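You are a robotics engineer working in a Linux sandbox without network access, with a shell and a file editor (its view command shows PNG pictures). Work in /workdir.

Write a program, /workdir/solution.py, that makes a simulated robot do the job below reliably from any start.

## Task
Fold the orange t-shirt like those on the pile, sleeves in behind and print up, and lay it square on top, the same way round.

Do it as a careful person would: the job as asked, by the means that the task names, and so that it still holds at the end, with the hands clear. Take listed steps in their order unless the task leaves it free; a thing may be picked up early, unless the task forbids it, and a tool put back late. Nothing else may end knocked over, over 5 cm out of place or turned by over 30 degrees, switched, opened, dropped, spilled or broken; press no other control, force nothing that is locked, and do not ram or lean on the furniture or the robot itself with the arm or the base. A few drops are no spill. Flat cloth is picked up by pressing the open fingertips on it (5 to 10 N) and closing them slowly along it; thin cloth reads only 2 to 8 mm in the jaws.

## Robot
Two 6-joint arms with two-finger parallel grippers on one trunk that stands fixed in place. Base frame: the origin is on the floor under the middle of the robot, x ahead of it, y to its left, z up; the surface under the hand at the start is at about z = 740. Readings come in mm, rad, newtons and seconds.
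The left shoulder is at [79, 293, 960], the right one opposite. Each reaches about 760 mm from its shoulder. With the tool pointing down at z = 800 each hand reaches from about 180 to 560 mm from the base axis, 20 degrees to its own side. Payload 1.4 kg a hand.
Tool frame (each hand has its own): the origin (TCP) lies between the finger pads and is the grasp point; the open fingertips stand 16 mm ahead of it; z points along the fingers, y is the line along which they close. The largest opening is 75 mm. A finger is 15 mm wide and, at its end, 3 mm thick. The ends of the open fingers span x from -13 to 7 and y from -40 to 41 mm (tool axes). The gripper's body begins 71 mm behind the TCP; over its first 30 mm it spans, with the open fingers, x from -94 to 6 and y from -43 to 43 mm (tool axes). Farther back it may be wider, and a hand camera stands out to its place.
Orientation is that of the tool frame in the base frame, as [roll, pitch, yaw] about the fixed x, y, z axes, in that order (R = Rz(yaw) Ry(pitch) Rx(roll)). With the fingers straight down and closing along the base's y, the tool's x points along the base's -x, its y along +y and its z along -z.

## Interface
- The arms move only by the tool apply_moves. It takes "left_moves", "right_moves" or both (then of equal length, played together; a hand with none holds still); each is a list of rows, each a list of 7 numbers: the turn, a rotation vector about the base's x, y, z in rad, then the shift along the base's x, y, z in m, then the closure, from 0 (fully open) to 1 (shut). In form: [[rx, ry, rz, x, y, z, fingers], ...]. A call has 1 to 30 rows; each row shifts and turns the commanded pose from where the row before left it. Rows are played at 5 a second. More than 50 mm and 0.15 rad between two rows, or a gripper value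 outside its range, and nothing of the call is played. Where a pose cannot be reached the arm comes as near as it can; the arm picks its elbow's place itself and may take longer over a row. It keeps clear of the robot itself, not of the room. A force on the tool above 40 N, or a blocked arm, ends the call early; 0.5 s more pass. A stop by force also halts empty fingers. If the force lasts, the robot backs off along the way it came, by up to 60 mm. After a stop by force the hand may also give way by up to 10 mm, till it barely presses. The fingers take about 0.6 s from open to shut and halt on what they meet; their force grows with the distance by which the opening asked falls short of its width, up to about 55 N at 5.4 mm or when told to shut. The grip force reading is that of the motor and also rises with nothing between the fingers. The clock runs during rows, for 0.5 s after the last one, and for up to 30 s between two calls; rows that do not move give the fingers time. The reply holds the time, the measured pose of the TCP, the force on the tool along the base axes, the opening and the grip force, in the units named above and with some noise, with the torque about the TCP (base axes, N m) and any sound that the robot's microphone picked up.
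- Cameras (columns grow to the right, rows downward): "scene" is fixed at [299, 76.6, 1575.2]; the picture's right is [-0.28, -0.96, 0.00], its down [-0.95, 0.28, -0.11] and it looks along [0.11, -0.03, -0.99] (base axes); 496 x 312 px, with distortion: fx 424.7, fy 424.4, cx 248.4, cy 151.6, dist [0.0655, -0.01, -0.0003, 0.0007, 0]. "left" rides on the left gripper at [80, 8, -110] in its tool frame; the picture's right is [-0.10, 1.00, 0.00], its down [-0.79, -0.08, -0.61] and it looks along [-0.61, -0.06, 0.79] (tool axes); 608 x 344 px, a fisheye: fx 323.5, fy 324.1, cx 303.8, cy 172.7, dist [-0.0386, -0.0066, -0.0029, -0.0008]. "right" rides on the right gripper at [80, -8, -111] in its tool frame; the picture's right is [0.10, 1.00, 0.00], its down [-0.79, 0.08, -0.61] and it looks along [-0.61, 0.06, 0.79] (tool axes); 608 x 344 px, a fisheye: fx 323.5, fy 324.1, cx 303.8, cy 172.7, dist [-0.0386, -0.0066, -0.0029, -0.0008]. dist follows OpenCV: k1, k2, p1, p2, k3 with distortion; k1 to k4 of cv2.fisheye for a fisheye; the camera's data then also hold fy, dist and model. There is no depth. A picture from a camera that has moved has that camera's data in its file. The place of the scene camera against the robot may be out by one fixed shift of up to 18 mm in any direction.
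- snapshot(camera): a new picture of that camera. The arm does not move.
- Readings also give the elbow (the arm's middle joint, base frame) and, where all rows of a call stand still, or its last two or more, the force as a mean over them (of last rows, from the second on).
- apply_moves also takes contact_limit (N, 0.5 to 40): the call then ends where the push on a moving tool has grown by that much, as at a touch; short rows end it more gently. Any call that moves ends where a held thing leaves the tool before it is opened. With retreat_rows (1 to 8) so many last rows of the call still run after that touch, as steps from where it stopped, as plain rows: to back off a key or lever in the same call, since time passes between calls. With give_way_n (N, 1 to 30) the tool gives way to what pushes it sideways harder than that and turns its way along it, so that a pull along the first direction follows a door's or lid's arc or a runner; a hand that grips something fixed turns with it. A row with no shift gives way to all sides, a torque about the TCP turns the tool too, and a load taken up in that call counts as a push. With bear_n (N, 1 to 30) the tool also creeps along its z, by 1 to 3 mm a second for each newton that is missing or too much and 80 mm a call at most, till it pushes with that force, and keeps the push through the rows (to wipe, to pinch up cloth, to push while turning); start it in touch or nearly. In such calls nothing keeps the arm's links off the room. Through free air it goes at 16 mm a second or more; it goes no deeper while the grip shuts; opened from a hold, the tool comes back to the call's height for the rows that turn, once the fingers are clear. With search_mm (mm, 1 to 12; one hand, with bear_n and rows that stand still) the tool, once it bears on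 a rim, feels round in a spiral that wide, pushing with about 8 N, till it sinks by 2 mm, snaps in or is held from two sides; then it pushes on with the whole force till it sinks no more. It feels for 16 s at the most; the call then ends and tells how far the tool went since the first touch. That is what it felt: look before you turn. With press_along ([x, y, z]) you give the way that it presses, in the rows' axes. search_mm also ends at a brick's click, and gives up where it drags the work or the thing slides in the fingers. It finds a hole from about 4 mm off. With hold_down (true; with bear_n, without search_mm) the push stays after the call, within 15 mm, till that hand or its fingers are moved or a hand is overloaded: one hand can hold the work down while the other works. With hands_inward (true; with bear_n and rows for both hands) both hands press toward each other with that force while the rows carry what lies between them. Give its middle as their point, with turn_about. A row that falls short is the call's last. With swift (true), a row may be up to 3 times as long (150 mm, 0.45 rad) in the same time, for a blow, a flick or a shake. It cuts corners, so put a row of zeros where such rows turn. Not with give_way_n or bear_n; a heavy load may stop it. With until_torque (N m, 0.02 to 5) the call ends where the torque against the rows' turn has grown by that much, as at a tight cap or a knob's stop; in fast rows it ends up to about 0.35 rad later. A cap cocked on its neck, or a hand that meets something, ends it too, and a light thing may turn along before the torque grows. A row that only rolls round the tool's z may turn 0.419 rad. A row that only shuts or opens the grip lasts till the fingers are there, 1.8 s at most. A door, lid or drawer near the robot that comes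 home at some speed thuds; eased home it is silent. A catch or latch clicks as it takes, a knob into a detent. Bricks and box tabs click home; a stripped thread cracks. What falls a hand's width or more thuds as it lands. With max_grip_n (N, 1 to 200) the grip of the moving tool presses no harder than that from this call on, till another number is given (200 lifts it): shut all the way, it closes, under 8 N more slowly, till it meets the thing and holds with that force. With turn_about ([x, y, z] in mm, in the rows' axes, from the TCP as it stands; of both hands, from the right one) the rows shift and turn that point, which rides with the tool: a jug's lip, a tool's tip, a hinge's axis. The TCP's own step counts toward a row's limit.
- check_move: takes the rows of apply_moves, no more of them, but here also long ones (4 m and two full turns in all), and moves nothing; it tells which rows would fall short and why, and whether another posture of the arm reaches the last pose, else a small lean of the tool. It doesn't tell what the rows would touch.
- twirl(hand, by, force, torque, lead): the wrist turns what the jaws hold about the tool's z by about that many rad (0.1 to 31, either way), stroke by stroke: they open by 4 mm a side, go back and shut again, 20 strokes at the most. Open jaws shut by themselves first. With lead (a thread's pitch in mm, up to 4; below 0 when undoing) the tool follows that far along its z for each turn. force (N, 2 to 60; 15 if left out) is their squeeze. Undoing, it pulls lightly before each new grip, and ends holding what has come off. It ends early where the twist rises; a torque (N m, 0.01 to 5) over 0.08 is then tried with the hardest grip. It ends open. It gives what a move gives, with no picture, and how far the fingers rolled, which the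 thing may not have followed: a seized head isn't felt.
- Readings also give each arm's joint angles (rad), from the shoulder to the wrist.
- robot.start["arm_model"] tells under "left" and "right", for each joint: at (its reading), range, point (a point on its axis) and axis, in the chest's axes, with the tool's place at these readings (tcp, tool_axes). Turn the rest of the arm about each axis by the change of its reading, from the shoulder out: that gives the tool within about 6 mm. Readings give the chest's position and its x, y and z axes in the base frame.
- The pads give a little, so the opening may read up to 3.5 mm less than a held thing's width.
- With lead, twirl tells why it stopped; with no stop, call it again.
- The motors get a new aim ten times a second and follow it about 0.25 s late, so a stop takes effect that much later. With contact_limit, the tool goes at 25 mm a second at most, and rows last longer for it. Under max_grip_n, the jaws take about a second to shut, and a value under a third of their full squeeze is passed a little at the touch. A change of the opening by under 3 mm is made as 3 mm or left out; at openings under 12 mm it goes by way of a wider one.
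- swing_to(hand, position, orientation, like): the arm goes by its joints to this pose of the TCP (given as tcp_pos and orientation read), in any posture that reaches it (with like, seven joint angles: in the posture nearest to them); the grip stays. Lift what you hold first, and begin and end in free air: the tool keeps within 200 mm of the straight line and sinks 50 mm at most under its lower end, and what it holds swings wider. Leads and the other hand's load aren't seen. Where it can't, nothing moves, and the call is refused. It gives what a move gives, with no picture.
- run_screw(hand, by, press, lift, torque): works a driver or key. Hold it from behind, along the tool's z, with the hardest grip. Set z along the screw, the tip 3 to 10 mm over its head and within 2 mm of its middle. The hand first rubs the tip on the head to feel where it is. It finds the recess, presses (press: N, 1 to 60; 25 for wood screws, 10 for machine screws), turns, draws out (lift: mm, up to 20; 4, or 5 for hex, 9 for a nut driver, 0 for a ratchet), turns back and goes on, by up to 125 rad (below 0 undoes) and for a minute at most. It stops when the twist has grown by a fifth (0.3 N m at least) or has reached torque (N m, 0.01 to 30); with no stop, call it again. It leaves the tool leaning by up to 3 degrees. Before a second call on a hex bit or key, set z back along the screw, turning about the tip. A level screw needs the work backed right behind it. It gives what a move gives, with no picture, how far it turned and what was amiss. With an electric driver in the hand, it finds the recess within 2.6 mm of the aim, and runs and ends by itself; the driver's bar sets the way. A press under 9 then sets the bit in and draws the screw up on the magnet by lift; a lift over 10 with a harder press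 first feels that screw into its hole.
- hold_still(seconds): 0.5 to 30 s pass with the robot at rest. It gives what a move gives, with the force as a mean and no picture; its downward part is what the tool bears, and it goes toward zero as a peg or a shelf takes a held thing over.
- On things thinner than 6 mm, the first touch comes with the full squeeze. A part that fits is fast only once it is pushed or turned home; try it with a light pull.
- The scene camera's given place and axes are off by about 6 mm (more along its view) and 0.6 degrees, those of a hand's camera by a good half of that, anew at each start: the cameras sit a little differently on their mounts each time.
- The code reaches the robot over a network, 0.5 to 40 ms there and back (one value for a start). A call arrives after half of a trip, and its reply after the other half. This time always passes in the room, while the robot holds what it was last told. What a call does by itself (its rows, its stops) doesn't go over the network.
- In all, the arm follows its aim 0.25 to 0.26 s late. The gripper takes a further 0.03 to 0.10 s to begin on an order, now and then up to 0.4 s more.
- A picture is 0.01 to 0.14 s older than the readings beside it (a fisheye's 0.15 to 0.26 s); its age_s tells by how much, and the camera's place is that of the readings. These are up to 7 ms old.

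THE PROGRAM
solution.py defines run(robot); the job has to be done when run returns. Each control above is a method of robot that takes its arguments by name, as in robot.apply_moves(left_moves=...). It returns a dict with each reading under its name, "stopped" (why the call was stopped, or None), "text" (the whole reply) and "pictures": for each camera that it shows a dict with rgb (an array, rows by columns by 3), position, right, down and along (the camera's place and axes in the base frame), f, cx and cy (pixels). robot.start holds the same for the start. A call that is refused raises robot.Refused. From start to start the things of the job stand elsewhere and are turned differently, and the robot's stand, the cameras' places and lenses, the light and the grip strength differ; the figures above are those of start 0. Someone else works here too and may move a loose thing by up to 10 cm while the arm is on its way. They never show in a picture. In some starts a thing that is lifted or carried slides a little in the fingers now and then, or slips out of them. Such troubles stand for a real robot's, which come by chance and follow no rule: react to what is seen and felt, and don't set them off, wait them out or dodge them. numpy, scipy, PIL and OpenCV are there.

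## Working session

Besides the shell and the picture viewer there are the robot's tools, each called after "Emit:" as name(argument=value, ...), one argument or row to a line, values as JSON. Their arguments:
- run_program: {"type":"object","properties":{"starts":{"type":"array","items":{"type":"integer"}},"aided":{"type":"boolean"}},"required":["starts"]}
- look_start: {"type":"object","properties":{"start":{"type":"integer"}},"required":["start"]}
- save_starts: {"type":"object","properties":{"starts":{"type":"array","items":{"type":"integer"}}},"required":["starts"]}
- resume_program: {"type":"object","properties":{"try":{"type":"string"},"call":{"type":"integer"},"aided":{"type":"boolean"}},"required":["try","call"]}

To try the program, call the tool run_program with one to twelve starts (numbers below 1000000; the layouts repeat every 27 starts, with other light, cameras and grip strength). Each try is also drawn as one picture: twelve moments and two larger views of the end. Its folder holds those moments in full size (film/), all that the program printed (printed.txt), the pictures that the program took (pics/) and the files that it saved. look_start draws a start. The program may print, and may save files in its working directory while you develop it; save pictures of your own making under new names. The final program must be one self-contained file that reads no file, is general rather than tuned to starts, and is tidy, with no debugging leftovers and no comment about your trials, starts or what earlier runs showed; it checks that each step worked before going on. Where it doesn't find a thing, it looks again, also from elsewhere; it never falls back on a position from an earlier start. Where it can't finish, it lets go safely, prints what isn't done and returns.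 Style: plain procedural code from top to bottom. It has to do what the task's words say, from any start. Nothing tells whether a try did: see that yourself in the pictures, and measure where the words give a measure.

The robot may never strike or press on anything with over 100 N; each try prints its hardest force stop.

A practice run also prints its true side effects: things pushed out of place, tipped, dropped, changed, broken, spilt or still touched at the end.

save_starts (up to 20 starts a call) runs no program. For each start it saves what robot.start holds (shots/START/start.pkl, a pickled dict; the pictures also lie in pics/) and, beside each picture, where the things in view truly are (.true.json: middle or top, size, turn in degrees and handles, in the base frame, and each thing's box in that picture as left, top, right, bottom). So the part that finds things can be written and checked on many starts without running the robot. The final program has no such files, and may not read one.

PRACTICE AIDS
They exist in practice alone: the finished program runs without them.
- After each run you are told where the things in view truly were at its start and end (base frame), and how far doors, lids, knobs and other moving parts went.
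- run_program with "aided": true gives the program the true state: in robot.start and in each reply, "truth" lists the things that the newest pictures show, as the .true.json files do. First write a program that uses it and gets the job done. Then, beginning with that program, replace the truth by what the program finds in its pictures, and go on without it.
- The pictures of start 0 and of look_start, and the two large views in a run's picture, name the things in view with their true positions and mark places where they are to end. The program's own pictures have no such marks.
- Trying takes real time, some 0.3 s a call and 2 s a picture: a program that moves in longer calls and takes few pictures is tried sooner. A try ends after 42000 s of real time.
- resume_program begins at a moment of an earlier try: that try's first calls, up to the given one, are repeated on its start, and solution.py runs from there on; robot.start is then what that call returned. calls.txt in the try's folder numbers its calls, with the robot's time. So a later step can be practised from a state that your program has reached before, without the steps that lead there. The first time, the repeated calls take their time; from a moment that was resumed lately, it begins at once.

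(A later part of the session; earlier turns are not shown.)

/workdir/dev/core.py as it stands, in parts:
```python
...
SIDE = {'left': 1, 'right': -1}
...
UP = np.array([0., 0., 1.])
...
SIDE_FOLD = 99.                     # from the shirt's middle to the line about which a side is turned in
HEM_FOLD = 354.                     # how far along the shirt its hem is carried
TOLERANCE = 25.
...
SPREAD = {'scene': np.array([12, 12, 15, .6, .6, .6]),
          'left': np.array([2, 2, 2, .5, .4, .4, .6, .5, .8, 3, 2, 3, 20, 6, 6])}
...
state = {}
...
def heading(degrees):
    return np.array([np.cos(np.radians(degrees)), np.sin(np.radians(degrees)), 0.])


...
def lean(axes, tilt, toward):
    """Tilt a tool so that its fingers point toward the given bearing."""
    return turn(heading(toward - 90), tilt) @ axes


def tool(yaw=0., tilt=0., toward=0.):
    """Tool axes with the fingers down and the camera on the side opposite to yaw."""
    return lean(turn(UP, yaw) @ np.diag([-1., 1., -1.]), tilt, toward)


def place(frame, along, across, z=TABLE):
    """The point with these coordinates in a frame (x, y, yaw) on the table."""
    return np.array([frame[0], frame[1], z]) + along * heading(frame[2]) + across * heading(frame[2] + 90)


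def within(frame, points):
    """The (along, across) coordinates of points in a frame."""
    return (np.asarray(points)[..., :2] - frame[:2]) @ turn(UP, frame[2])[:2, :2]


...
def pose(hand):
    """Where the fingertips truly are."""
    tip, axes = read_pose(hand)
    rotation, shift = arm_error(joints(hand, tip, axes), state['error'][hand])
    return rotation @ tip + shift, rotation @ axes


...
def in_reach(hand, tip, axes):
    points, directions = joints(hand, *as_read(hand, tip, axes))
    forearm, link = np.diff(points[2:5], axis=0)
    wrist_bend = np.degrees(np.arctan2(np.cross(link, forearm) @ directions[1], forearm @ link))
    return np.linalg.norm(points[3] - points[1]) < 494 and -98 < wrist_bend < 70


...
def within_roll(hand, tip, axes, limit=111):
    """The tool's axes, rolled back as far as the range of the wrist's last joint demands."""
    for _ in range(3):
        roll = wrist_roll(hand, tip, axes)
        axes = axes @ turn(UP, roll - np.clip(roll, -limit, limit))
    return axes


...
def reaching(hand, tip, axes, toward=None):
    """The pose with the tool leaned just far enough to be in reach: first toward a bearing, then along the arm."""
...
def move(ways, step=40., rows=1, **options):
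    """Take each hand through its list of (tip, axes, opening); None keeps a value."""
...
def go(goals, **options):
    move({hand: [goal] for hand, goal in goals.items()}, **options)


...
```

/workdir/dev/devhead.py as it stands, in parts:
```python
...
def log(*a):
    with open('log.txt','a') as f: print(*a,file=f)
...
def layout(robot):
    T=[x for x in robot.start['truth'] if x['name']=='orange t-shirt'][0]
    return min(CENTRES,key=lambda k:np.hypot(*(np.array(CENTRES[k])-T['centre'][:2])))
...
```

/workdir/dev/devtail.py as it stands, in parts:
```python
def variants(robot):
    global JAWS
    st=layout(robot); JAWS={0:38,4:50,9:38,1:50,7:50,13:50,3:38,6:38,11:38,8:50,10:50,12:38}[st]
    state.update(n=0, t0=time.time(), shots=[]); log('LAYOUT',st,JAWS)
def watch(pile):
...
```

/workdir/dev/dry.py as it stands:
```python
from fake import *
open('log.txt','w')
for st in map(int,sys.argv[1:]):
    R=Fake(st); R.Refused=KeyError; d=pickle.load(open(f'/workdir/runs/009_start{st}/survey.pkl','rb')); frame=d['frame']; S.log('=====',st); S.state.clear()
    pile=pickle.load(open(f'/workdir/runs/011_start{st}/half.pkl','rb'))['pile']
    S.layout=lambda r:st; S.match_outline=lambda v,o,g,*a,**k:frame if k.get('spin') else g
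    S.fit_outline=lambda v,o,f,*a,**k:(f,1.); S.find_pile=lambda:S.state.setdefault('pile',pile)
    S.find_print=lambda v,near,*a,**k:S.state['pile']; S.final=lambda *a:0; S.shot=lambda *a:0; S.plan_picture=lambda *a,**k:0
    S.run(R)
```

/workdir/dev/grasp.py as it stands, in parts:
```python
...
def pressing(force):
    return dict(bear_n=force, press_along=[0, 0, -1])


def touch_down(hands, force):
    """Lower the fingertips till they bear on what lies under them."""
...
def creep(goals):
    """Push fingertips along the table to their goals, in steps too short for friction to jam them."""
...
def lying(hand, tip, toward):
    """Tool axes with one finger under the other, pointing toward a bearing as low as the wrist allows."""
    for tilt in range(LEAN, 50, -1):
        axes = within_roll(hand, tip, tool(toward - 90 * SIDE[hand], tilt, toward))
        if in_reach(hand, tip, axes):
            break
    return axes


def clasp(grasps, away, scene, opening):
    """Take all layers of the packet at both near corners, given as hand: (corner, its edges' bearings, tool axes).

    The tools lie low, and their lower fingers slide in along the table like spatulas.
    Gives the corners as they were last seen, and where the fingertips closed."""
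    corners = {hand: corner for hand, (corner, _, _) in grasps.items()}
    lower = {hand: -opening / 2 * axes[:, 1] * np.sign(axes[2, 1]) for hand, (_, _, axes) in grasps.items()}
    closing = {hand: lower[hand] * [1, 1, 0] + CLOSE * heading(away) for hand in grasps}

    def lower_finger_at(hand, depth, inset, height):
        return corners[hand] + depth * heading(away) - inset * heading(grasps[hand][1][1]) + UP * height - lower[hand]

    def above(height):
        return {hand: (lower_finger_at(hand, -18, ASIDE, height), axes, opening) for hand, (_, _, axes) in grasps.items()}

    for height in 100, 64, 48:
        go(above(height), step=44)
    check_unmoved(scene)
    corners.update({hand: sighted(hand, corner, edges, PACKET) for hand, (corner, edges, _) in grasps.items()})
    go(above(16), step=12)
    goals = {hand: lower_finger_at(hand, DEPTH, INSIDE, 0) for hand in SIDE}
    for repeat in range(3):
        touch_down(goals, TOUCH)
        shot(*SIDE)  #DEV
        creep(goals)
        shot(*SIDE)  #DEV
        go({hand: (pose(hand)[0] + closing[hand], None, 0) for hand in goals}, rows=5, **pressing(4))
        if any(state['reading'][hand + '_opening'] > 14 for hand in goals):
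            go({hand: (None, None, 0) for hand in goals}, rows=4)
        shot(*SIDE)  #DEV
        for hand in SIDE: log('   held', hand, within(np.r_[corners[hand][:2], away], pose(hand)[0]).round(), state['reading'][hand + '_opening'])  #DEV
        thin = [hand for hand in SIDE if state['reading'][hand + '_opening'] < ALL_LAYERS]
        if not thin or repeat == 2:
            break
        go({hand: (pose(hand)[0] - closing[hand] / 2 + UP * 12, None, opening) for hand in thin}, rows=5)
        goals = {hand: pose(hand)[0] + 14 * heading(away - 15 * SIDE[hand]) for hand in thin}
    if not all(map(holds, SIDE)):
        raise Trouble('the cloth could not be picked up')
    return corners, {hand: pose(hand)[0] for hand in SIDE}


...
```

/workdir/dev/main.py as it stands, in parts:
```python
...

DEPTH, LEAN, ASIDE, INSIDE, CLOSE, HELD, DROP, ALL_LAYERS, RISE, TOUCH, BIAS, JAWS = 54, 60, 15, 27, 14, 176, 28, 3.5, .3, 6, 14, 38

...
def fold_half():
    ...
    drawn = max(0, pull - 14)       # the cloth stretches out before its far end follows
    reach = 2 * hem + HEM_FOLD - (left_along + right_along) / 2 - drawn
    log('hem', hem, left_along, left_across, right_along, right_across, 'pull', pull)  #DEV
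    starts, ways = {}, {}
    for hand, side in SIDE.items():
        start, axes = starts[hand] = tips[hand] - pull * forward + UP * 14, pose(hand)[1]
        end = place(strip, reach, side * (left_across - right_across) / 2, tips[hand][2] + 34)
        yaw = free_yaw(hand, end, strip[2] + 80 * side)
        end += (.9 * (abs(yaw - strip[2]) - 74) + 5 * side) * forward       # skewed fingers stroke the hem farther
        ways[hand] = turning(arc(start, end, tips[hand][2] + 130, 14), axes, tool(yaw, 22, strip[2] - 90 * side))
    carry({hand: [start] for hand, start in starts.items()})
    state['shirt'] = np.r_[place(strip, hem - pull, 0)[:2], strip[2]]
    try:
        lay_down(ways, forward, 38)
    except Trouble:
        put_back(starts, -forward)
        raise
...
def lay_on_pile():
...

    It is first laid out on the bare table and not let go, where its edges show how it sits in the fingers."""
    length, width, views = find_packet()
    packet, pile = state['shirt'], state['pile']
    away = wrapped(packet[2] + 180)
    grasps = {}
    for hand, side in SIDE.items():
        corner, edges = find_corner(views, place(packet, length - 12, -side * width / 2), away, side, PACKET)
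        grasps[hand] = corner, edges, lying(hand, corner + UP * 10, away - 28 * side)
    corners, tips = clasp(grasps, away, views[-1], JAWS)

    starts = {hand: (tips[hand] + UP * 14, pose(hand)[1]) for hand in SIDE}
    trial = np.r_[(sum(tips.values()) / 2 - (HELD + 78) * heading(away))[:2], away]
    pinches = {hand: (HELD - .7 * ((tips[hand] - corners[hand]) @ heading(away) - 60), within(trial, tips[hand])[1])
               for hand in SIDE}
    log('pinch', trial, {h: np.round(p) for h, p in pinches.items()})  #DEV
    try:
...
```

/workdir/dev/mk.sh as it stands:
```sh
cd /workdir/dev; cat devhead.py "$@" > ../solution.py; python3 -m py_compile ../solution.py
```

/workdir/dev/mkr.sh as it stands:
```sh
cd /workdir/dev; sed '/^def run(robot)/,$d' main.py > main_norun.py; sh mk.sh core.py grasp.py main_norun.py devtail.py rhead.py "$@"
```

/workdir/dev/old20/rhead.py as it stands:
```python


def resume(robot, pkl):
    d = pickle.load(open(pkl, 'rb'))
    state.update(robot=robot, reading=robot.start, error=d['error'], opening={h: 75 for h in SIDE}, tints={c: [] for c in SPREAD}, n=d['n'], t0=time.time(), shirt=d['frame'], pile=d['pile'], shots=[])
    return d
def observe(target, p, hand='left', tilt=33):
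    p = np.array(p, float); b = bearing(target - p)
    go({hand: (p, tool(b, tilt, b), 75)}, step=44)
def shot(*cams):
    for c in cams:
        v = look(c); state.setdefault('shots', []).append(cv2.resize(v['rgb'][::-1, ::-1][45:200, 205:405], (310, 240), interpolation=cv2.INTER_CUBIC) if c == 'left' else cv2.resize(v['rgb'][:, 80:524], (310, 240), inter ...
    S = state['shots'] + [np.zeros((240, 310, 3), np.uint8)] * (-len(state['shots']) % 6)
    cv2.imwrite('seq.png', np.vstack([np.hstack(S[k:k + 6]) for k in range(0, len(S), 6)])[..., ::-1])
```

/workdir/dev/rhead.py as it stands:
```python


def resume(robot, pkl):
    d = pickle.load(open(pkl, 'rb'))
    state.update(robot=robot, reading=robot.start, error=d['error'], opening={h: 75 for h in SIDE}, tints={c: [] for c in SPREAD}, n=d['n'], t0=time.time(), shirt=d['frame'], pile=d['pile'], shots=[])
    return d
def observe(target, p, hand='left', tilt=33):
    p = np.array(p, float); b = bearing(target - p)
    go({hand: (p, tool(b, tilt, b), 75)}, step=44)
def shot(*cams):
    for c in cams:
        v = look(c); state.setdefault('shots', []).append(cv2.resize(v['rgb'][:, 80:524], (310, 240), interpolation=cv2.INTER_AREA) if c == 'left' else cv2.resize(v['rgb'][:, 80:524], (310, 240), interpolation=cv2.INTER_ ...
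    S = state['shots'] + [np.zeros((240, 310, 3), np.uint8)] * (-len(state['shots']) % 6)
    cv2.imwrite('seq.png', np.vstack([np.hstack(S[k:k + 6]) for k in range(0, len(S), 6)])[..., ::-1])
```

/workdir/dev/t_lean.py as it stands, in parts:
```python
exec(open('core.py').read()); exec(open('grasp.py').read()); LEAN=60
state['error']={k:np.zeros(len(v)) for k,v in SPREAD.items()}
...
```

Emit:
run_program(
  starts=[13],
  aided=true,
)

```text
start 13: the program ran to its end; ended at 44 s after 28 calls; force stops 2, the hardest at 40 N; side effects: none; picture: runs/042_start13/film.png
truly, at the start (base frame, mm): orange t-shirt middle [438.0, -129.0, 742.0], its own corners (two of the hem, then the upper outer ends) [[251.0, -344.0, 742.0], [175.0, -19.0, 742.0], [492.0, 143.0, 743.0], [607.0, -348.0, 743.0]], the middle of its top edge [635.0, -82.0, 742.0], 100% lying open; folded orange t-shirt middle [382.0, -509.0, 771.0], turned -82.0 degrees; folded orange t-shirt middle [394.0, -499.0, 750.0], turned -85.0 degrees
truly, at the end (base frame, mm): orange t-shirt middle [438.0, -129.0, 742.0], its own corners (two of the hem, then the upper outer ends) [[251.0, -344.0, 742.0], [175.0, -19.0, 742.0], [492.0, 143.0, 743.0], [607.0, -348.0, 743.0]], the middle of its top edge [635.0, -82.0, 742.0], 100% lying open
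```

```bash
cat /workdir/runs/042_start13/log.txt | cut -c1-220
```

```text
VARIANT 10 18 30 4
 c1 run t=4/4 |l [510 315 864] e=[-6 -1  0] re=1 tilt=34 op=75.0 |r [544 176 876] e=[ 2 -4  4] re=1 tilt=51 op=75.0
 c2 run t=7/7 |l [519 315 822] e=[ 9  0 -3] re=1 tilt=35 op=12.0 |r [546 180 831] e=[ 1  4 -6] re=1 tilt=52 op=11.8
    F [[0.1, -0.4, 1.6], [-4.8, -6.2, 2.7]]
 c3 run t=8/9 |l [509 315 849] e=[ -7   0 -16] re=1 tilt=33 op=74.8 |r [541 175 844] e=[ -2  -5 -28] re=2 tilt=49 op=74.6
 c4 run t=9/11 |l [522 316 795] e=[ 6  1 14] re=1 tilt=36 op=74.8 |r [547 185 818] e=[ 4  5 30] re=2 tilt=53 op=74.6
 c5 touch_down t=11/12 |l [522 316 780] e=[  0   0 -15] re=0 tilt=36 op=74.8 |r [546 185 801] e=[ -1   0 -17] re=0 tilt=53 op=74.6
 c6 touch_down t=12/14 |l [523 316 769] e=[  1   0 -11] re=0 tilt=36 op=74.8 |r [545 185 787] e=[  0   0 -14] re=0 tilt=53 op=74.6
 c7 touch_down t=14/16 |l [523 316 768] e=[0 0 0] re=0 tilt=36 op=74.8 |r [546 187 786] e=[ 1  2 -1] re=1 tilt=54 op=74.6
    F [[-1.2, -0.2, 6.1], [-4.3, -5.2, 5.0]]
 c8 run t=16/19 |l [536 316 754] e=[-15   0   2] re=2 tilt=35 op=12.4 |r [563 198 766] e=[-5  7  2] re=2 tilt=55 op=11.6
   !! stopped in row 8 (left hand): the force on the tool passed its limit at 40 N (the readings are from after the stop); the commanded pose is now the measured one
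    F [[0.4, -1.0, -0.8], [3.7, 4.3, 0.1]]
 c9 touch_down t=17/21 |l [536 316 753] e=[ 0  0 -1] re=0 tilt=35 op=12.4 |r [563 199 765] e=[ 0  0 -1] re=0 tilt=55 op=11.8
    F [[-4.2, 0.8, 7.4], [-4.3, -3.6, 3.0]]
 c10 run t=18/23 |l [529 315 773] e=[ -7  -1 -20] re=1 tilt=34 op=12.4 |r [559 193 773] e=[ -5  -5 -31] re=2 tilt=53 op=11.8
VARIANT 30 6 40 4
 c11 run t=19/24 |l [531 325 876] e=[8 1 7] re=1 tilt=41 op=70.2 |r [554 176 881] e=[3 4 9] re=1 tilt=50 op=69.6
 c12 run t=21/26 |l [526 324 794] e=[ 2  0 10] re=1 tilt=41 op=70.2 |r [551 172 807] e=[ 0  0 18] re=1 tilt=50 op=69.6
 c13 touch_down t=22/28 |l [524 324 778] e=[ -2   0 -16] re=1 tilt=41 op=70.2 |r [551 172 793] e=[  0   0 -14] re=0 tilt=50 op=69.6
 c14 touch_down t=24/30 |l [524 323 772] e=[ 1  0 -5] re=0 tilt=41 op=70.2 |r [551 172 783] e=[  0   0 -10] re=0 tilt=50 op=69.6
 c15 touch_down t=25/33 |l [525 323 772] e=[0 0 0] re=0 tilt=41 op=70.0 |r [552 173 783] e=[1 1 0] re=0 tilt=51 op=69.6
    F [[-3.9, 0.4, 8.4], [-5.9, -6.3, 5.5]]
 c16 run t=26/34 |l [525 322 767] e=[-21   7  13] re=0 tilt=41 op=47.8 |r [557 176 777] e=[-10  -8  16] re=1 tilt=51 op=48.2
   !! stopped in row 3 (left hand): the force on the tool passed its limit at 40 N (the readings are from after the stop); the commanded pose is now the measured one
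    F [[-0.3, -0.7, 0.1], [3.3, 2.4, 1.1]]
 c17 touch_down t=28/37 |l [526 322 756] e=[  1   0 -11] re=0 tilt=41 op=11.8 |r [556 175 769] e=[-1 -1 -8] re=0 tilt=51 op=12.2
 c18 touch_down t=30/39 |l [526 322 754] e=[ 0  0 -1] re=0 tilt=41 op=11.6 |r [557 176 762] e=[ 1  1 -7] re=0 tilt=51 op=12.2
 c19 touch_down t=31/41 |l [527 322 755] e=[0 0 0] re=0 tilt=41 op=11.6 |r [559 178 762] e=[2 2 0] re=1 tilt=52 op=12.2
    F [[-4.3, 0.7, 8.7], [-4.1, -3.0, 4.9]]
 c20 run t=32/42 |l [522 321 779] e=[ -4  -1 -15] re=1 tilt=40 op=11.8 |r [554 172 765] e=[ -5  -6 -37] re=3 tilt=50 op=12.2
VARIANT 10 18 30 0
 c21 run t=33/44 |l [514 316 862] e=[-2  1 -3] re=0 tilt=34 op=75.0 |r [546 177 871] e=[ 3 -3 -1] re=1 tilt=51 op=75.0
 c22 run t=34/45 |l [524 316 796] e=[ 8  1 16] re=2 tilt=36 op=75.0 |r [546 183 815] e=[ 3  3 27] re=2 tilt=54 op=75.0
 c23 touch_down t=36/47 |l [523 316 781] e=[ -1   0 -16] re=0 tilt=36 op=75.0 |r [545 184 801] e=[ -1   1 -14] re=0 tilt=54 op=75.0
 c24 touch_down t=38/49 |l [524 316 769] e=[  1   0 -12] re=0 tilt=36 op=75.0 |r [545 184 788] e=[  0   1 -13] re=0 tilt=54 op=75.0
 c25 touch_down t=39/51 |l [524 316 769] e=[0 0 0] re=0 tilt=36 op=75.0 |r [546 185 786] e=[ 0  1 -2] re=0 tilt=54 op=74.8
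    F [[-2.9, 1.2, 7.2], [-8.2, -8.5, 6.0]]
 c26 run t=41/54 |l [535 317 752] e=[-16   1  -1] re=3 tilt=34 op=12.0 |r [564 198 764] e=[-3  8  0] re=1 tilt=55 op=11.6
    F [[-15.4, 0.2, 15.7], [-8.2, -6.6, 4.2]]
 c27 touch_down t=43/56 |l [535 317 753] e=[0 0 1] re=0 tilt=33 op=12.0 |r [565 199 764] e=[1 1 0] re=0 tilt=55 op=11.6
    F [[-9.8, 0.8, 9.5], [-5.4, -2.9, 4.7]]
 c28 run t=44/58 |l [540 316 777] e=[  6  -1 -16] re=1 tilt=34 op=11.8 |r [560 192 767] e=[ -4  -7 -38] re=2 tilt=53 op=11.6
```

```bash
cd /workdir/dev; cat > e18.py <<'E'


def run(robot):
    state.update(robot=robot, reading=robot.start, folded=[], tints={camera: [] for camera in SPREAD},
                 opening={hand: robot.start[hand + '_opening'] for hand in SIDE}, n=0, t0=time.time(), shots=[])
    state['error'] = {name: np.zeros(len(spread)) for name, spread in SPREAD.items()}
    F = lambda: log('    F', [state['reading'][h + '_ft_force'] for h in SIDE])
    away = 9; fr = np.r_[600, 238, away]
    for toe, sl, tilt, op, force, fac in [(*g, f, k) for g in ((10, 18, 24, 70), (10, 18, 32, 70), (28, 0, 56, 50)) for f, k in ((0, .4), (0, .6), (0, .8), (2, .6))]:
        log('VARIANT', toe, sl, tilt, force, fac)
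        G, lower = {}, {}
        for hand, side in SIDE.items():
            toward = away - toe * side; yaw = toward - 90 * side
            tip = place(fr, -48, side * 65, 746)
            axes = reaching(hand, tip, lean(tool(yaw, sl, yaw), tilt, toward))[1]
            lower[hand] = -op / 2 * axes[:, 1] * np.sign(axes[2, 1])
            G[hand] = tip + lower[hand] * [1, 1, -1], axes
        go({h: (G[h][0] + UP * 50, G[h][1], op) for h in SIDE}, step=44, rows=4)
        go({h: (G[h][0] + UP * 30, G[h][1], op) for h in SIDE}, step=24)
        go({h: (G[h][0] + UP * 8, G[h][1], op) for h in SIDE}, step=12)
        touch_down(SIDE, 4); F()
        share = 1 - 12 / op
        try:
            move({h: [(pose(h)[0] + lower[h] * [-share, -share, share * fac], None, 12)] for h in SIDE}, rows=8, **(pressing(force) if force else {})); F()
        except Trouble as t:
            log(t)
        touch_down(SIDE, 4); F()
        go({h: (pose(h)[0] + UP * 50, None, None) for h in SIDE})
E
sh mkr.sh e18.py
```

```text
(no output)
```

Emit:
run_program(
  starts=[13,40],
  aided=true,
)

```text
start 13: the program crashed; ended at 113 s after 79 calls; force stops 5, the hardest at 40 N; side effects: none; picture: runs/043_start13/film.png
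truly, at the start (base frame, mm): orange t-shirt middle [438.0, -129.0, 742.0], its own corners (two of the hem, then the upper outer ends) [[251.0, -344.0, 742.0], [175.0, -19.0, 742.0], [492.0, 143.0, 743.0], [607.0, -348.0, 743.0]], the middle of its top edge [635.0, -82.0, 742.0], 100% lying open; folded orange t-shirt middle [382.0, -509.0, 771.0], turned -82.0 degrees; folded orange t-shirt middle [394.0, -499.0, 750.0], turned -85.0 degrees
truly, at the end (base frame, mm): orange t-shirt middle [438.0, -129.0, 742.0], its own corners (two of the hem, then the upper outer ends) [[251.0, -344.0, 742.0], [175.0, -19.0, 742.0], [492.0, 143.0, 742.0], [607.0, -348.0, 742.0]], the middle of its top edge [635.0, -82.0, 742.0], 100% lying open
Traceback (most recent call last):
  File "solution.py", line 1142, in run
    go({h: (G[h][0] + UP * 8, G[h][1], op) for h in SIDE}, step=12)
    ~~^^^^^^^^^^^^^^^^^^^^^^^^^^^^^^^^^^^^^^^^^^^^^^^^^^^^^^^^^^^^^
  File "solution.py", line 237, in go
    move({hand: [goal] for hand, goal in goals.items()}, **options)
    ~~~~^^^^^^^^^^^^^^^^^^^^^^^^^^^^^^^^^^^^^^^^^^^^^^^^^^^^^^^^^^^
  File "solution.py", line 233, in move
    raise Trouble(f"a move was stopped ({state['reading']['stopped']})")
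<run_path>.Trouble: a move was stopped (stopped in row 4 (left hand): the force on the tool passed its limit at 40 N (the readings are from after the stop); the commanded pose is now the measured one)

start 40: the program ran to its end; ended at 134 s after 96 calls; force stops 3, the hardest at 40 N; side effects: none; picture: runs/043_start40/film.png
truly, at the start (base frame, mm): orange t-shirt middle [438.0, -129.0, 742.0], its own corners (two of the hem, then the upper outer ends) [[251.0, -344.0, 742.0], [175.0, -19.0, 742.0], [492.0, 143.0, 743.0], [607.0, -348.0, 743.0]], the middle of its top edge [635.0, -82.0, 742.0], 100% lying open; folded orange t-shirt middle [382.0, -509.0, 771.0], turned -82.0 degrees; folded orange t-shirt middle [394.0, -499.0, 750.0], turned -85.0 degrees
truly, at the end (base frame, mm): orange t-shirt middle [438.0, -129.0, 742.0], its own corners (two of the hem, then the upper outer ends) [[251.0, -344.0, 742.0], [175.0, -19.0, 742.0], [492.0, 143.0, 742.0], [607.0, -348.0, 742.0]], the middle of its top edge [635.0, -82.0, 742.0], 100% lying open
```

```bash
cd /workdir/dev; cat > t_fac.py <<'E'
import re,sys,numpy as np
for s in sys.argv[1:]:
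  X=open(f'/workdir/runs/{s}/log.txt').read()
  for V in X.split('VARIANT')[1:]:
    L=V.split('\n'); F=[i for i,l in enumerate(L) if l.startswith('    F')]
    if len(F)<2: print(L[0],'crash'); continue
    P=lambda l,h:[np.array(x.split(),float) for x in re.search(r'\|%s \[(.*?)\] e=\[(.*?)\]'%h,l).groups()]
    a=L[F[0]-1]; b=L[F[0]+1]; c=[l for l in L[:F[-1]] if 'touch_down' in l][-1]
    print(L[0].ljust(18),'STOP' if 'stopped' in V else '    ',' | '.join(f"{h} tilt {re.search(r'%s .*?tilt=(\d+)'%('[|]'+h),a)[1]} z {P(a,h)[0][2]:.0f}->{P(b,h)[0][2]:.0f} float {P(b,h)[0][2]-P(c,h)[0][2]:.0f} lag {P(b,h)[1][:2]}" for h in 'lr'), L[F[1]][6:] if len(F)>2 else '')
E
python3 t_fac.py 043_start13 043_start40
```

```text
 10 18 24 0 0.4    STOP l tilt 30 z 762->751 float 1 lag [-20.   1.] | r tilt 46 z 779->764 float 1 lag [-6.  7.] 
 10 18 24 0 0.6    STOP l tilt 29 z 761->751 float 1 lag [-20.   1.] | r tilt 45 z 779->764 float 1 lag [-5.  6.] 
 10 18 24 0 0.8    STOP l tilt 29 z 761->756 float 5 lag [-26.   1.] | r tilt 46 z 778->772 float 11 lag [-15.  -2.] 
 10 18 24 2 0.6         l tilt 30 z 762->752 float 1 lag [-10.   1.] | r tilt 46 z 779->762 float 0 lag [-2.  5.] [[-4.1, 0.1, 1.3], [-7.2, -5.0, 2.1]]
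 10 18 32 0 0.4         l tilt 36 z 768->754 float 0 lag [-8. -1.] | r tilt 46 z 779->762 float 1 lag [-4.  2.] [[-3.9, 0.2, 3.0], [-5.7, -6.7, 1.8]]
 10 18 32 0 0.6         l tilt 36 z 768->753 float 0 lag [-12.   1.] | r tilt 46 z 779->762 float 0 lag [-3.  8.] [[-8.9, -1.0, 8.0], [-8.9, -9.7, 3.8]]
 10 18 32 0 0.8    STOP l tilt 36 z 767->763 float 10 lag [-24.   0.] | r tilt 46 z 779->772 float 11 lag [-15.  -3.] 
 10 18 32 2 0.6         l tilt 36 z 768->754 float 0 lag [-7.  0.] | r tilt 46 z 779->762 float 0 lag [-4.  6.] [[-3.7, -0.2, 3.1], [-9.8, -9.6, 3.4]]
 28 0 56 0 0.4          l tilt 56 z 774->763 float 4 lag [0. 1.] | r tilt 57 z 777->762 float 0 lag [-3.  0.] [[-2.0, 0.7, 1.8], [-6.1, -6.8, 4.6]]
 28 0 56 0 0.6 crash
 10 18 24 0 0.4    STOP l tilt 30 z 762->759 float 8 lag [-28.   0.] | r tilt 46 z 779->776 float 15 lag [-21.  -4.] 
 10 18 24 0 0.6         l tilt 29 z 761->749 float 0 lag [-22.   0.] | r tilt 46 z 778->762 float 0 lag [-3.  5.] [[-11.7, 0.3, 11.1], [-12.6, -10.7, 5.8]]
 10 18 24 0 0.8         l tilt 30 z 762->749 float -1 lag [-21.   0.] | r tilt 45 z 778->762 float 1 lag [-4.  6.] [[-10.4, 0.4, 11.2], [-7.1, -6.6, 4.0]]
 10 18 24 2 0.6         l tilt 30 z 762->751 float 0 lag [-18.   0.] | r tilt 46 z 779->762 float 0 lag [-4.  6.] [[-6.5, 0.6, 6.6], [-8.6, -7.9, 2.8]]
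 10 18 32 0 0.4    STOP l tilt 36 z 768->763 float 10 lag [-26.   0.] | r tilt 45 z 779->772 float 11 lag [-16.  -3.] 
 10 18 32 0 0.6    STOP l tilt 36 z 768->763 float 9 lag [-24.   0.] | r tilt 46 z 779->774 float 13 lag [-17.  -4.] 
 10 18 32 0 0.8         l tilt 36 z 768->752 float -1 lag [-18.   0.] | r tilt 45 z 778->761 float 0 lag [-1.  6.] [[-12.6, 0.5, 14.1], [-6.4, -5.4, 3.0]]
 10 18 32 2 0.6         l tilt 36 z 768->754 float 1 lag [-7.  1.] | r tilt 45 z 779->762 float 1 lag [-2.  6.] [[-4.2, 0.9, 2.6], [-6.6, -5.3, 2.9]]
 28 0 56 0 0.4          l tilt 56 z 774->765 float 7 lag [1. 2.] | r tilt 57 z 777->763 float 1 lag [-2.  1.] [[-2.7, 0.0, 3.4], [-1.9, -1.1, 1.6]]
 28 0 56 0 0.6          l tilt 56 z 774->760 float 1 lag [1. 2.] | r tilt 56 z 777->762 float 0 lag [-1.  2.] [[-2.3, 0.2, 2.8], [-6.4, -6.5, 4.1]]
 28 0 56 0 0.8          l tilt 56 z 774->759 float 0 lag [0. 2.] | r tilt 56 z 777->762 float 0 lag [0. 1.] [[-5.3, 0.1, 5.7], [-6.5, -7.3, 5.2]]
 28 0 56 2 0.6          l tilt 56 z 774->759 float 0 lag [0. 1.] | r tilt 56 z 777->762 float 0 lag [-1.  2.] [[-4.0, 1.3, 5.3], [-5.9, -4.6, 6.4]]
```

```bash
cd /workdir/dev; python3 - <<'E'
import re
g=open('grasp.py').read()
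g=g.replace("""    for tilt in range(LEAN, 50, -1):
        axes = within_roll(hand, tip, tool(toward - 90 * SIDE[hand], tilt, toward))
        if in_reach(hand, tip, axes):
            break
    return axes
""","""    options = [within_roll(hand, tip, tool(toward - 90 * SIDE[hand], LEAN + more, toward))
               for more in sorted(range(-5, 12), key=abs)]
    return next((axes for axes in options if in_reach(hand, tip, axes)), options[0])
""").replace('"""Tool axes with one finger under the other, pointing toward a bearing as low as the wrist allows."""','"""Tool axes that point low toward a bearing, with one finger under the other."""')
g=g.replace("closing = {hand: lower[hand] * [1, 1, 0] + CLOSE * heading(away) for hand in grasps}","closing = {hand: lower[hand] * [1, 1, SINK] + CLOSE * heading(away) for hand in grasps}")
a=g.index("    goals = {hand: lower_finger_at(hand, DEPTH, INSIDE, 0)"); b=g.index("    if not all(map(holds, SIDE)):")
g=g[:a]+"""    touch_down(SIDE, TOUCH)
    shot(*SIDE)  #DEV
    creep({hand: lower_finger_at(hand, DEPTH, INSIDE, 0) for hand in SIDE})
    thin = list(SIDE)
    for repeat in range(3):
        if repeat:
            go({hand: (pose(hand)[0] - lower[hand] - 10 * heading(away) + UP * 8, None, opening) for hand in thin}, rows=6)
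            touch_down(thin, 3)
        shot(*SIDE)  #DEV
        go({hand: (pose(hand)[0] + closing[hand], None, 0) for hand in thin}, rows=7, **pressing(2))
        if any(state['reading'][hand + '_opening'] > 14 for hand in thin):
            go({hand: (None, None, 0) for hand in thin}, rows=4)
        shot(*SIDE)  #DEV
        for hand in SIDE: log('   held', hand, within(np.r_[corners[hand][:2], away], pose(hand)[0]).round(), state['reading'][hand + '_opening'])  #DEV
        thin = [hand for hand in thin if state['reading'][hand + '_opening'] < ALL_LAYERS]
        if not thin:
            break
"""+g[b:]
open('grasp.py','w').write(g)
m=open('main.py').read()
m=m.replace("BIAS, JAWS = 54, 60, 15, 27, 14, 176, 28, 3.5, .3, 6, 14, 38","BIAS, JAWS, SINK, TOE = 32, 56, 20, 27, 26, 172, 28, 4.9, .3, 6, 14, 50, .55, 28")
m=m.replace("away - 28 * side)","away - TOE * side)").replace("- 74) + 5 * side)","- 74) + 7 * side)")
open('main.py','w').write(m)
c=open('core.py').read().replace("HEM_FOLD = 354.","HEM_FOLD = 364."); open('core.py','w').write(c)
d=open('devtail.py').read()
d=re.sub(r"    global JAWS\n.*\n","    global JAWS, LEAN, TOE\n    st=layout(robot); LEAN,TOE,JAWS=(49,31,54) if st in (0,4,9,7,11,8) else (56,28,50)\n",d).replace("log('LAYOUT',st,JAWS)","log('LAYOUT',st,LEAN)")
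open('devtail.py','w').write(d)
E
sed -n '/^def lying/,/^def arc/p' grasp.py; sh mk.sh core.py grasp.py main.py devtail.py rhead.py; timeout 550 python3 dry.py 0 1 9 11 2>&1 | tail -12; grep -n '??' /workdir/tmp/dry/log.txt | head
```

```text
def lying(hand, tip, toward):
    """Tool axes that point low toward a bearing, with one finger under the other."""
    options = [within_roll(hand, tip, tool(toward - 90 * SIDE[hand], LEAN + more, toward))
               for more in sorted(range(-5, 12), key=abs)]
    return next((axes for axes in options if in_reach(hand, tip, axes)), options[0])


def clasp(grasps, away, scene, opening):
    """Take all layers of the packet at both near corners, given as hand: (corner, its edges' bearings, tool axes).

    The tools lie low, and their lower fingers slide in along the table like spatulas.
    Gives the corners as they were last seen, and where the fingertips closed."""
    corners = {hand: corner for hand, (corner, _, _) in grasps.items()}
    lower = {hand: -opening / 2 * axes[:, 1] * np.sign(axes[2, 1]) for hand, (_, _, axes) in grasps.items()}
    closing = {hand: lower[hand] * [1, 1, SINK] + CLOSE * heading(away) for hand in grasps}

    def lower_finger_at(hand, depth, inset, height):
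        return corners[hand] + depth * heading(away) - inset * heading(grasps[hand][1][1]) + UP * height - lower[hand]

    def above(height):
        return {hand: (lower_finger_at(hand, -18, ASIDE, height), axes, opening) for hand, (_, _, axes) in grasps.items()}

    for height in 100, 64, 48:
        go(above(height), step=44)
    check_unmoved(scene)
    corners.update({hand: sighted(hand, corner, edges, PACKET) for hand, (corner, edges, _) in grasps.items()})
    go(above(16), step=12)
    touch_down(SIDE, TOUCH)
    shot(*SIDE)  #DEV
    creep({hand: lower_finger_at(hand, DEPTH, INSIDE, 0) for hand in SIDE})
    thin = list(SIDE)
    for repeat in range(3):
        if repeat:
            go({hand: (pose(hand)[0] - lower[hand] - 10 * heading(away) + UP * 8, None, opening) for hand in thin}, rows=6)
            touch_down(thin, 3)
        shot(*SIDE)  #DEV
        go({hand: (pose(hand)[0] + closing[hand], None, 0) for hand in thin}, rows=7, **pressing(2))
        if any(state['reading'][hand + '_opening'] > 14 for hand in thin):
            go({hand: (None, None, 0) for hand in thin}, rows=4)
        shot(*SIDE)  #DEV
        for hand in SIDE: log('   held', hand, within(np.r_[corners[hand][:2], away], pose(hand)[0]).round(), state['reading'][hand + '_opening'])  #DEV
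        thin = [hand for hand in thin if state['reading'][hand + '_opening'] < ALL_LAYERS]
        if not thin:
            break
    if not all(map(holds, SIDE)):
        raise Trouble('the cloth could not be picked up')
    return corners, {hand: pose(hand)[0] for hand in SIDE}


def arc(start, end, top, count=12):
The shirt lies folded on the pile.
The shirt lies folded on the pile.
The shirt lies folded on the pile.
The shirt lies folded on the pile.
280:   ?? limit right [591. 175. 769.] q6 86 span 503
281:   ?? limit right [592. 177. 773.] q6 86 span 505
284:   ?? limit right [592. 177. 773.] q6 86 span 505
285:   ?? limit right [592. 177. 773.] q6 86 span 505
286:   ?? limit right [592. 177. 773.] q6 86 span 505
287:   ?? limit right [592. 177. 773.] q6 86 span 505
288:   ?? limit right [592. 177. 773.] q6 86 span 505
291:   ?? limit right [592. 177. 745.] q6 86 span 506
292:   ?? limit right [592. 177. 745.] q6 86 span 506
293:   ?? limit right [592. 177. 745.] q6 86 span 506
```

```bash
cd /workdir/dev; python3 - <<'E'
g=open('grasp.py').read()
a=g.index('def lying'); b=g.index('def clasp')
g=g[:a]+'''def lying(hand, corner, away):
    """Tool axes, one finger under the other, that point low into the packet at a corner and reach all the way in."""
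    toward, tips = away - TOE * SIDE[hand], [corner + 15 * UP + depth * heading(away) for depth in (0, DEPTH + CLOSE)]
    options = [within_roll(hand, tips[0], tool(toward - 90 * SIDE[hand], LEAN + more, toward))
               for more in sorted(range(-5, 12), key=abs)]
    return next((axes for axes in options if all(in_reach(hand, tip, axes) for tip in tips)), options[0])


'''+g[b:]
open('grasp.py','w').write(g)
m=open('main.py').read()
m=m.replace("lying(hand, corner + UP * 10, away - TOE * side)","lying(hand, corner, away)")
open('main.py','w').write(m)
E
sh mk.sh core.py grasp.py main.py devtail.py rhead.py; timeout 550 python3 dry.py 0 1 9 11 2>&1 | tail -4; grep -n '??' /workdir/tmp/dry/log.txt | head -5; grep 'creep t' /workdir/tmp/dry/log.txt | awk 'NR%4==0' | cut -c1-200
```

```text
The shirt lies folded on the pile.
The shirt lies folded on the pile.
The shirt lies folded on the pile.
The shirt lies folded on the pile.
280:   ?? limit right [591. 175. 769.] q6 86 span 503
281:   ?? limit right [592. 177. 773.] q6 86 span 505
284:   ?? limit right [592. 177. 773.] q6 86 span 505
285:   ?? limit right [592. 177. 773.] q6 86 span 505
286:   ?? limit right [592. 177. 773.] q6 86 span 505
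 c140 creep t=170/5 |l [542 287 745] e=[0 0 0] re=0 tilt=49 op=54 |r [560 172 745] e=[0 0 0] re=0 tilt=49 op=54
 c139 creep t=168/3 |l [539 289 745] e=[0 0 0] re=0 tilt=56 op=50 |r [558 169 745] e=[0 0 0] re=0 tilt=56 op=50
 c141 creep t=164/4 |l [542 287 745] e=[0 0 0] re=0 tilt=49 op=54 |r [560 172 745] e=[0 0 0] re=0 tilt=49 op=54
 c139 creep t=170/3 |l [542 287 745] e=[0 0 0] re=0 tilt=49 op=54 |r [560 172 745] e=[0 0 0] re=0 tilt=49 op=54
```

```bash
sed -n 255,300p /workdir/tmp/dry/log.txt | cut -c1-190; grep -c '??' /workdir/tmp/dry/log.txt
```

```text
   !! 
   creep left 28 0 [0.2, 0.6, -0.2]
   creep right 28 0 [-0.5, -0.8, -0.1]
 c139 creep t=169/5 |l [534 287 745] e=[0 0 0] re=0 tilt=49 op=54 |r [552 169 745] e=[0 0 0] re=0 tilt=49 op=54
   !! 
   creep left 42 0 [0.2, 0.6, -0.2]
   creep right 42 0 [-0.5, -0.8, -0.1]
 c140 creep t=170/5 |l [542 287 745] e=[0 0 0] re=0 tilt=49 op=54 |r [560 172 745] e=[0 0 0] re=0 tilt=49 op=54
   !! 
   creep left 50 0 [0.2, 0.6, -0.2]
   creep right 50 0 [-0.5, -0.8, -0.1]
 c141 clasp t=172/5 |l [551 298 745] e=[ 0  0 11] re=0 tilt=49 op=3 |r [573 164 745] e=[ 0  0 11] re=0 tilt=49 op=3
   !! 
   held left [ 58. -27.] 3
   held right [58. 27.] 3
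 c142 clasp t=174/5 |l [558 290 773] e=[0 0 0] re=0 tilt=49 op=54 |r [576 174 773] e=[0 0 0] re=0 tilt=49 op=54
   !! 
 c143 touch_down t=175/5 |l [558 290 745] e=[  0   0 -28] re=0 tilt=49 op=54 |r [576 174 745] e=[  0   0 -28] re=0 tilt=49 op=54
   !! 
 c144 touch_down t=177/5 |l [558 290 745] e=[0 0 0] re=0 tilt=49 op=54 |r [576 174 745] e=[0 0 0] re=0 tilt=49 op=54
   !! 
 c145 clasp t=178/5 |l [567 300 745] e=[ 0  0 11] re=0 tilt=49 op=3 |r [588 167 745] e=[ 0  0 11] re=0 tilt=49 op=3
   !! 
   held left [ 74. -27.] 3
   held right [74. 27.] 3
   ?? limit right [591. 175. 769.] q6 86 span 503
   ?? limit right [592. 177. 773.] q6 86 span 505
 c146 clasp t=180/5 |l [574 292 773] e=[0 0 0] re=0 tilt=49 op=54 |r [592 177 773] e=[0 0 0] re=0 tilt=49 op=54
   !! 
   ?? limit right [592. 177. 773.] q6 86 span 505
   ?? limit right [592. 177. 773.] q6 86 span 505
   ?? limit right [592. 177. 773.] q6 86 span 505
   ?? limit right [592. 177. 773.] q6 86 span 505
   ?? limit right [592. 177. 773.] q6 86 span 505
 c147 touch_down t=182/5 |l [574 292 745] e=[  0   0 -28] re=0 tilt=49 op=54 |r [592 177 745] e=[  0   0 -28] re=0 tilt=49 op=54
   !! 
   ?? limit right [592. 177. 745.] q6 86 span 506
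   ?? limit right [592. 177. 745.] q6 86 span 506
   ?? limit right [592. 177. 745.] q6 86 span 506
   ?? limit right [592. 177. 745.] q6 86 span 506
   ?? limit right [592. 177. 745.] q6 86 span 506
 c148 touch_down t=183/5 |l [574 292 745] e=[0 0 0] re=0 tilt=49 op=54 |r [592 177 745] e=[0 0 0] re=0 tilt=49 op=54
   !! 
   ?? limit right [594. 176. 743.] q6 86 span 507
   ?? limit right [596. 175. 742.] q6 86 span 508
   ?? limit right [597. 174. 740.] q6 86 span 508
57
```

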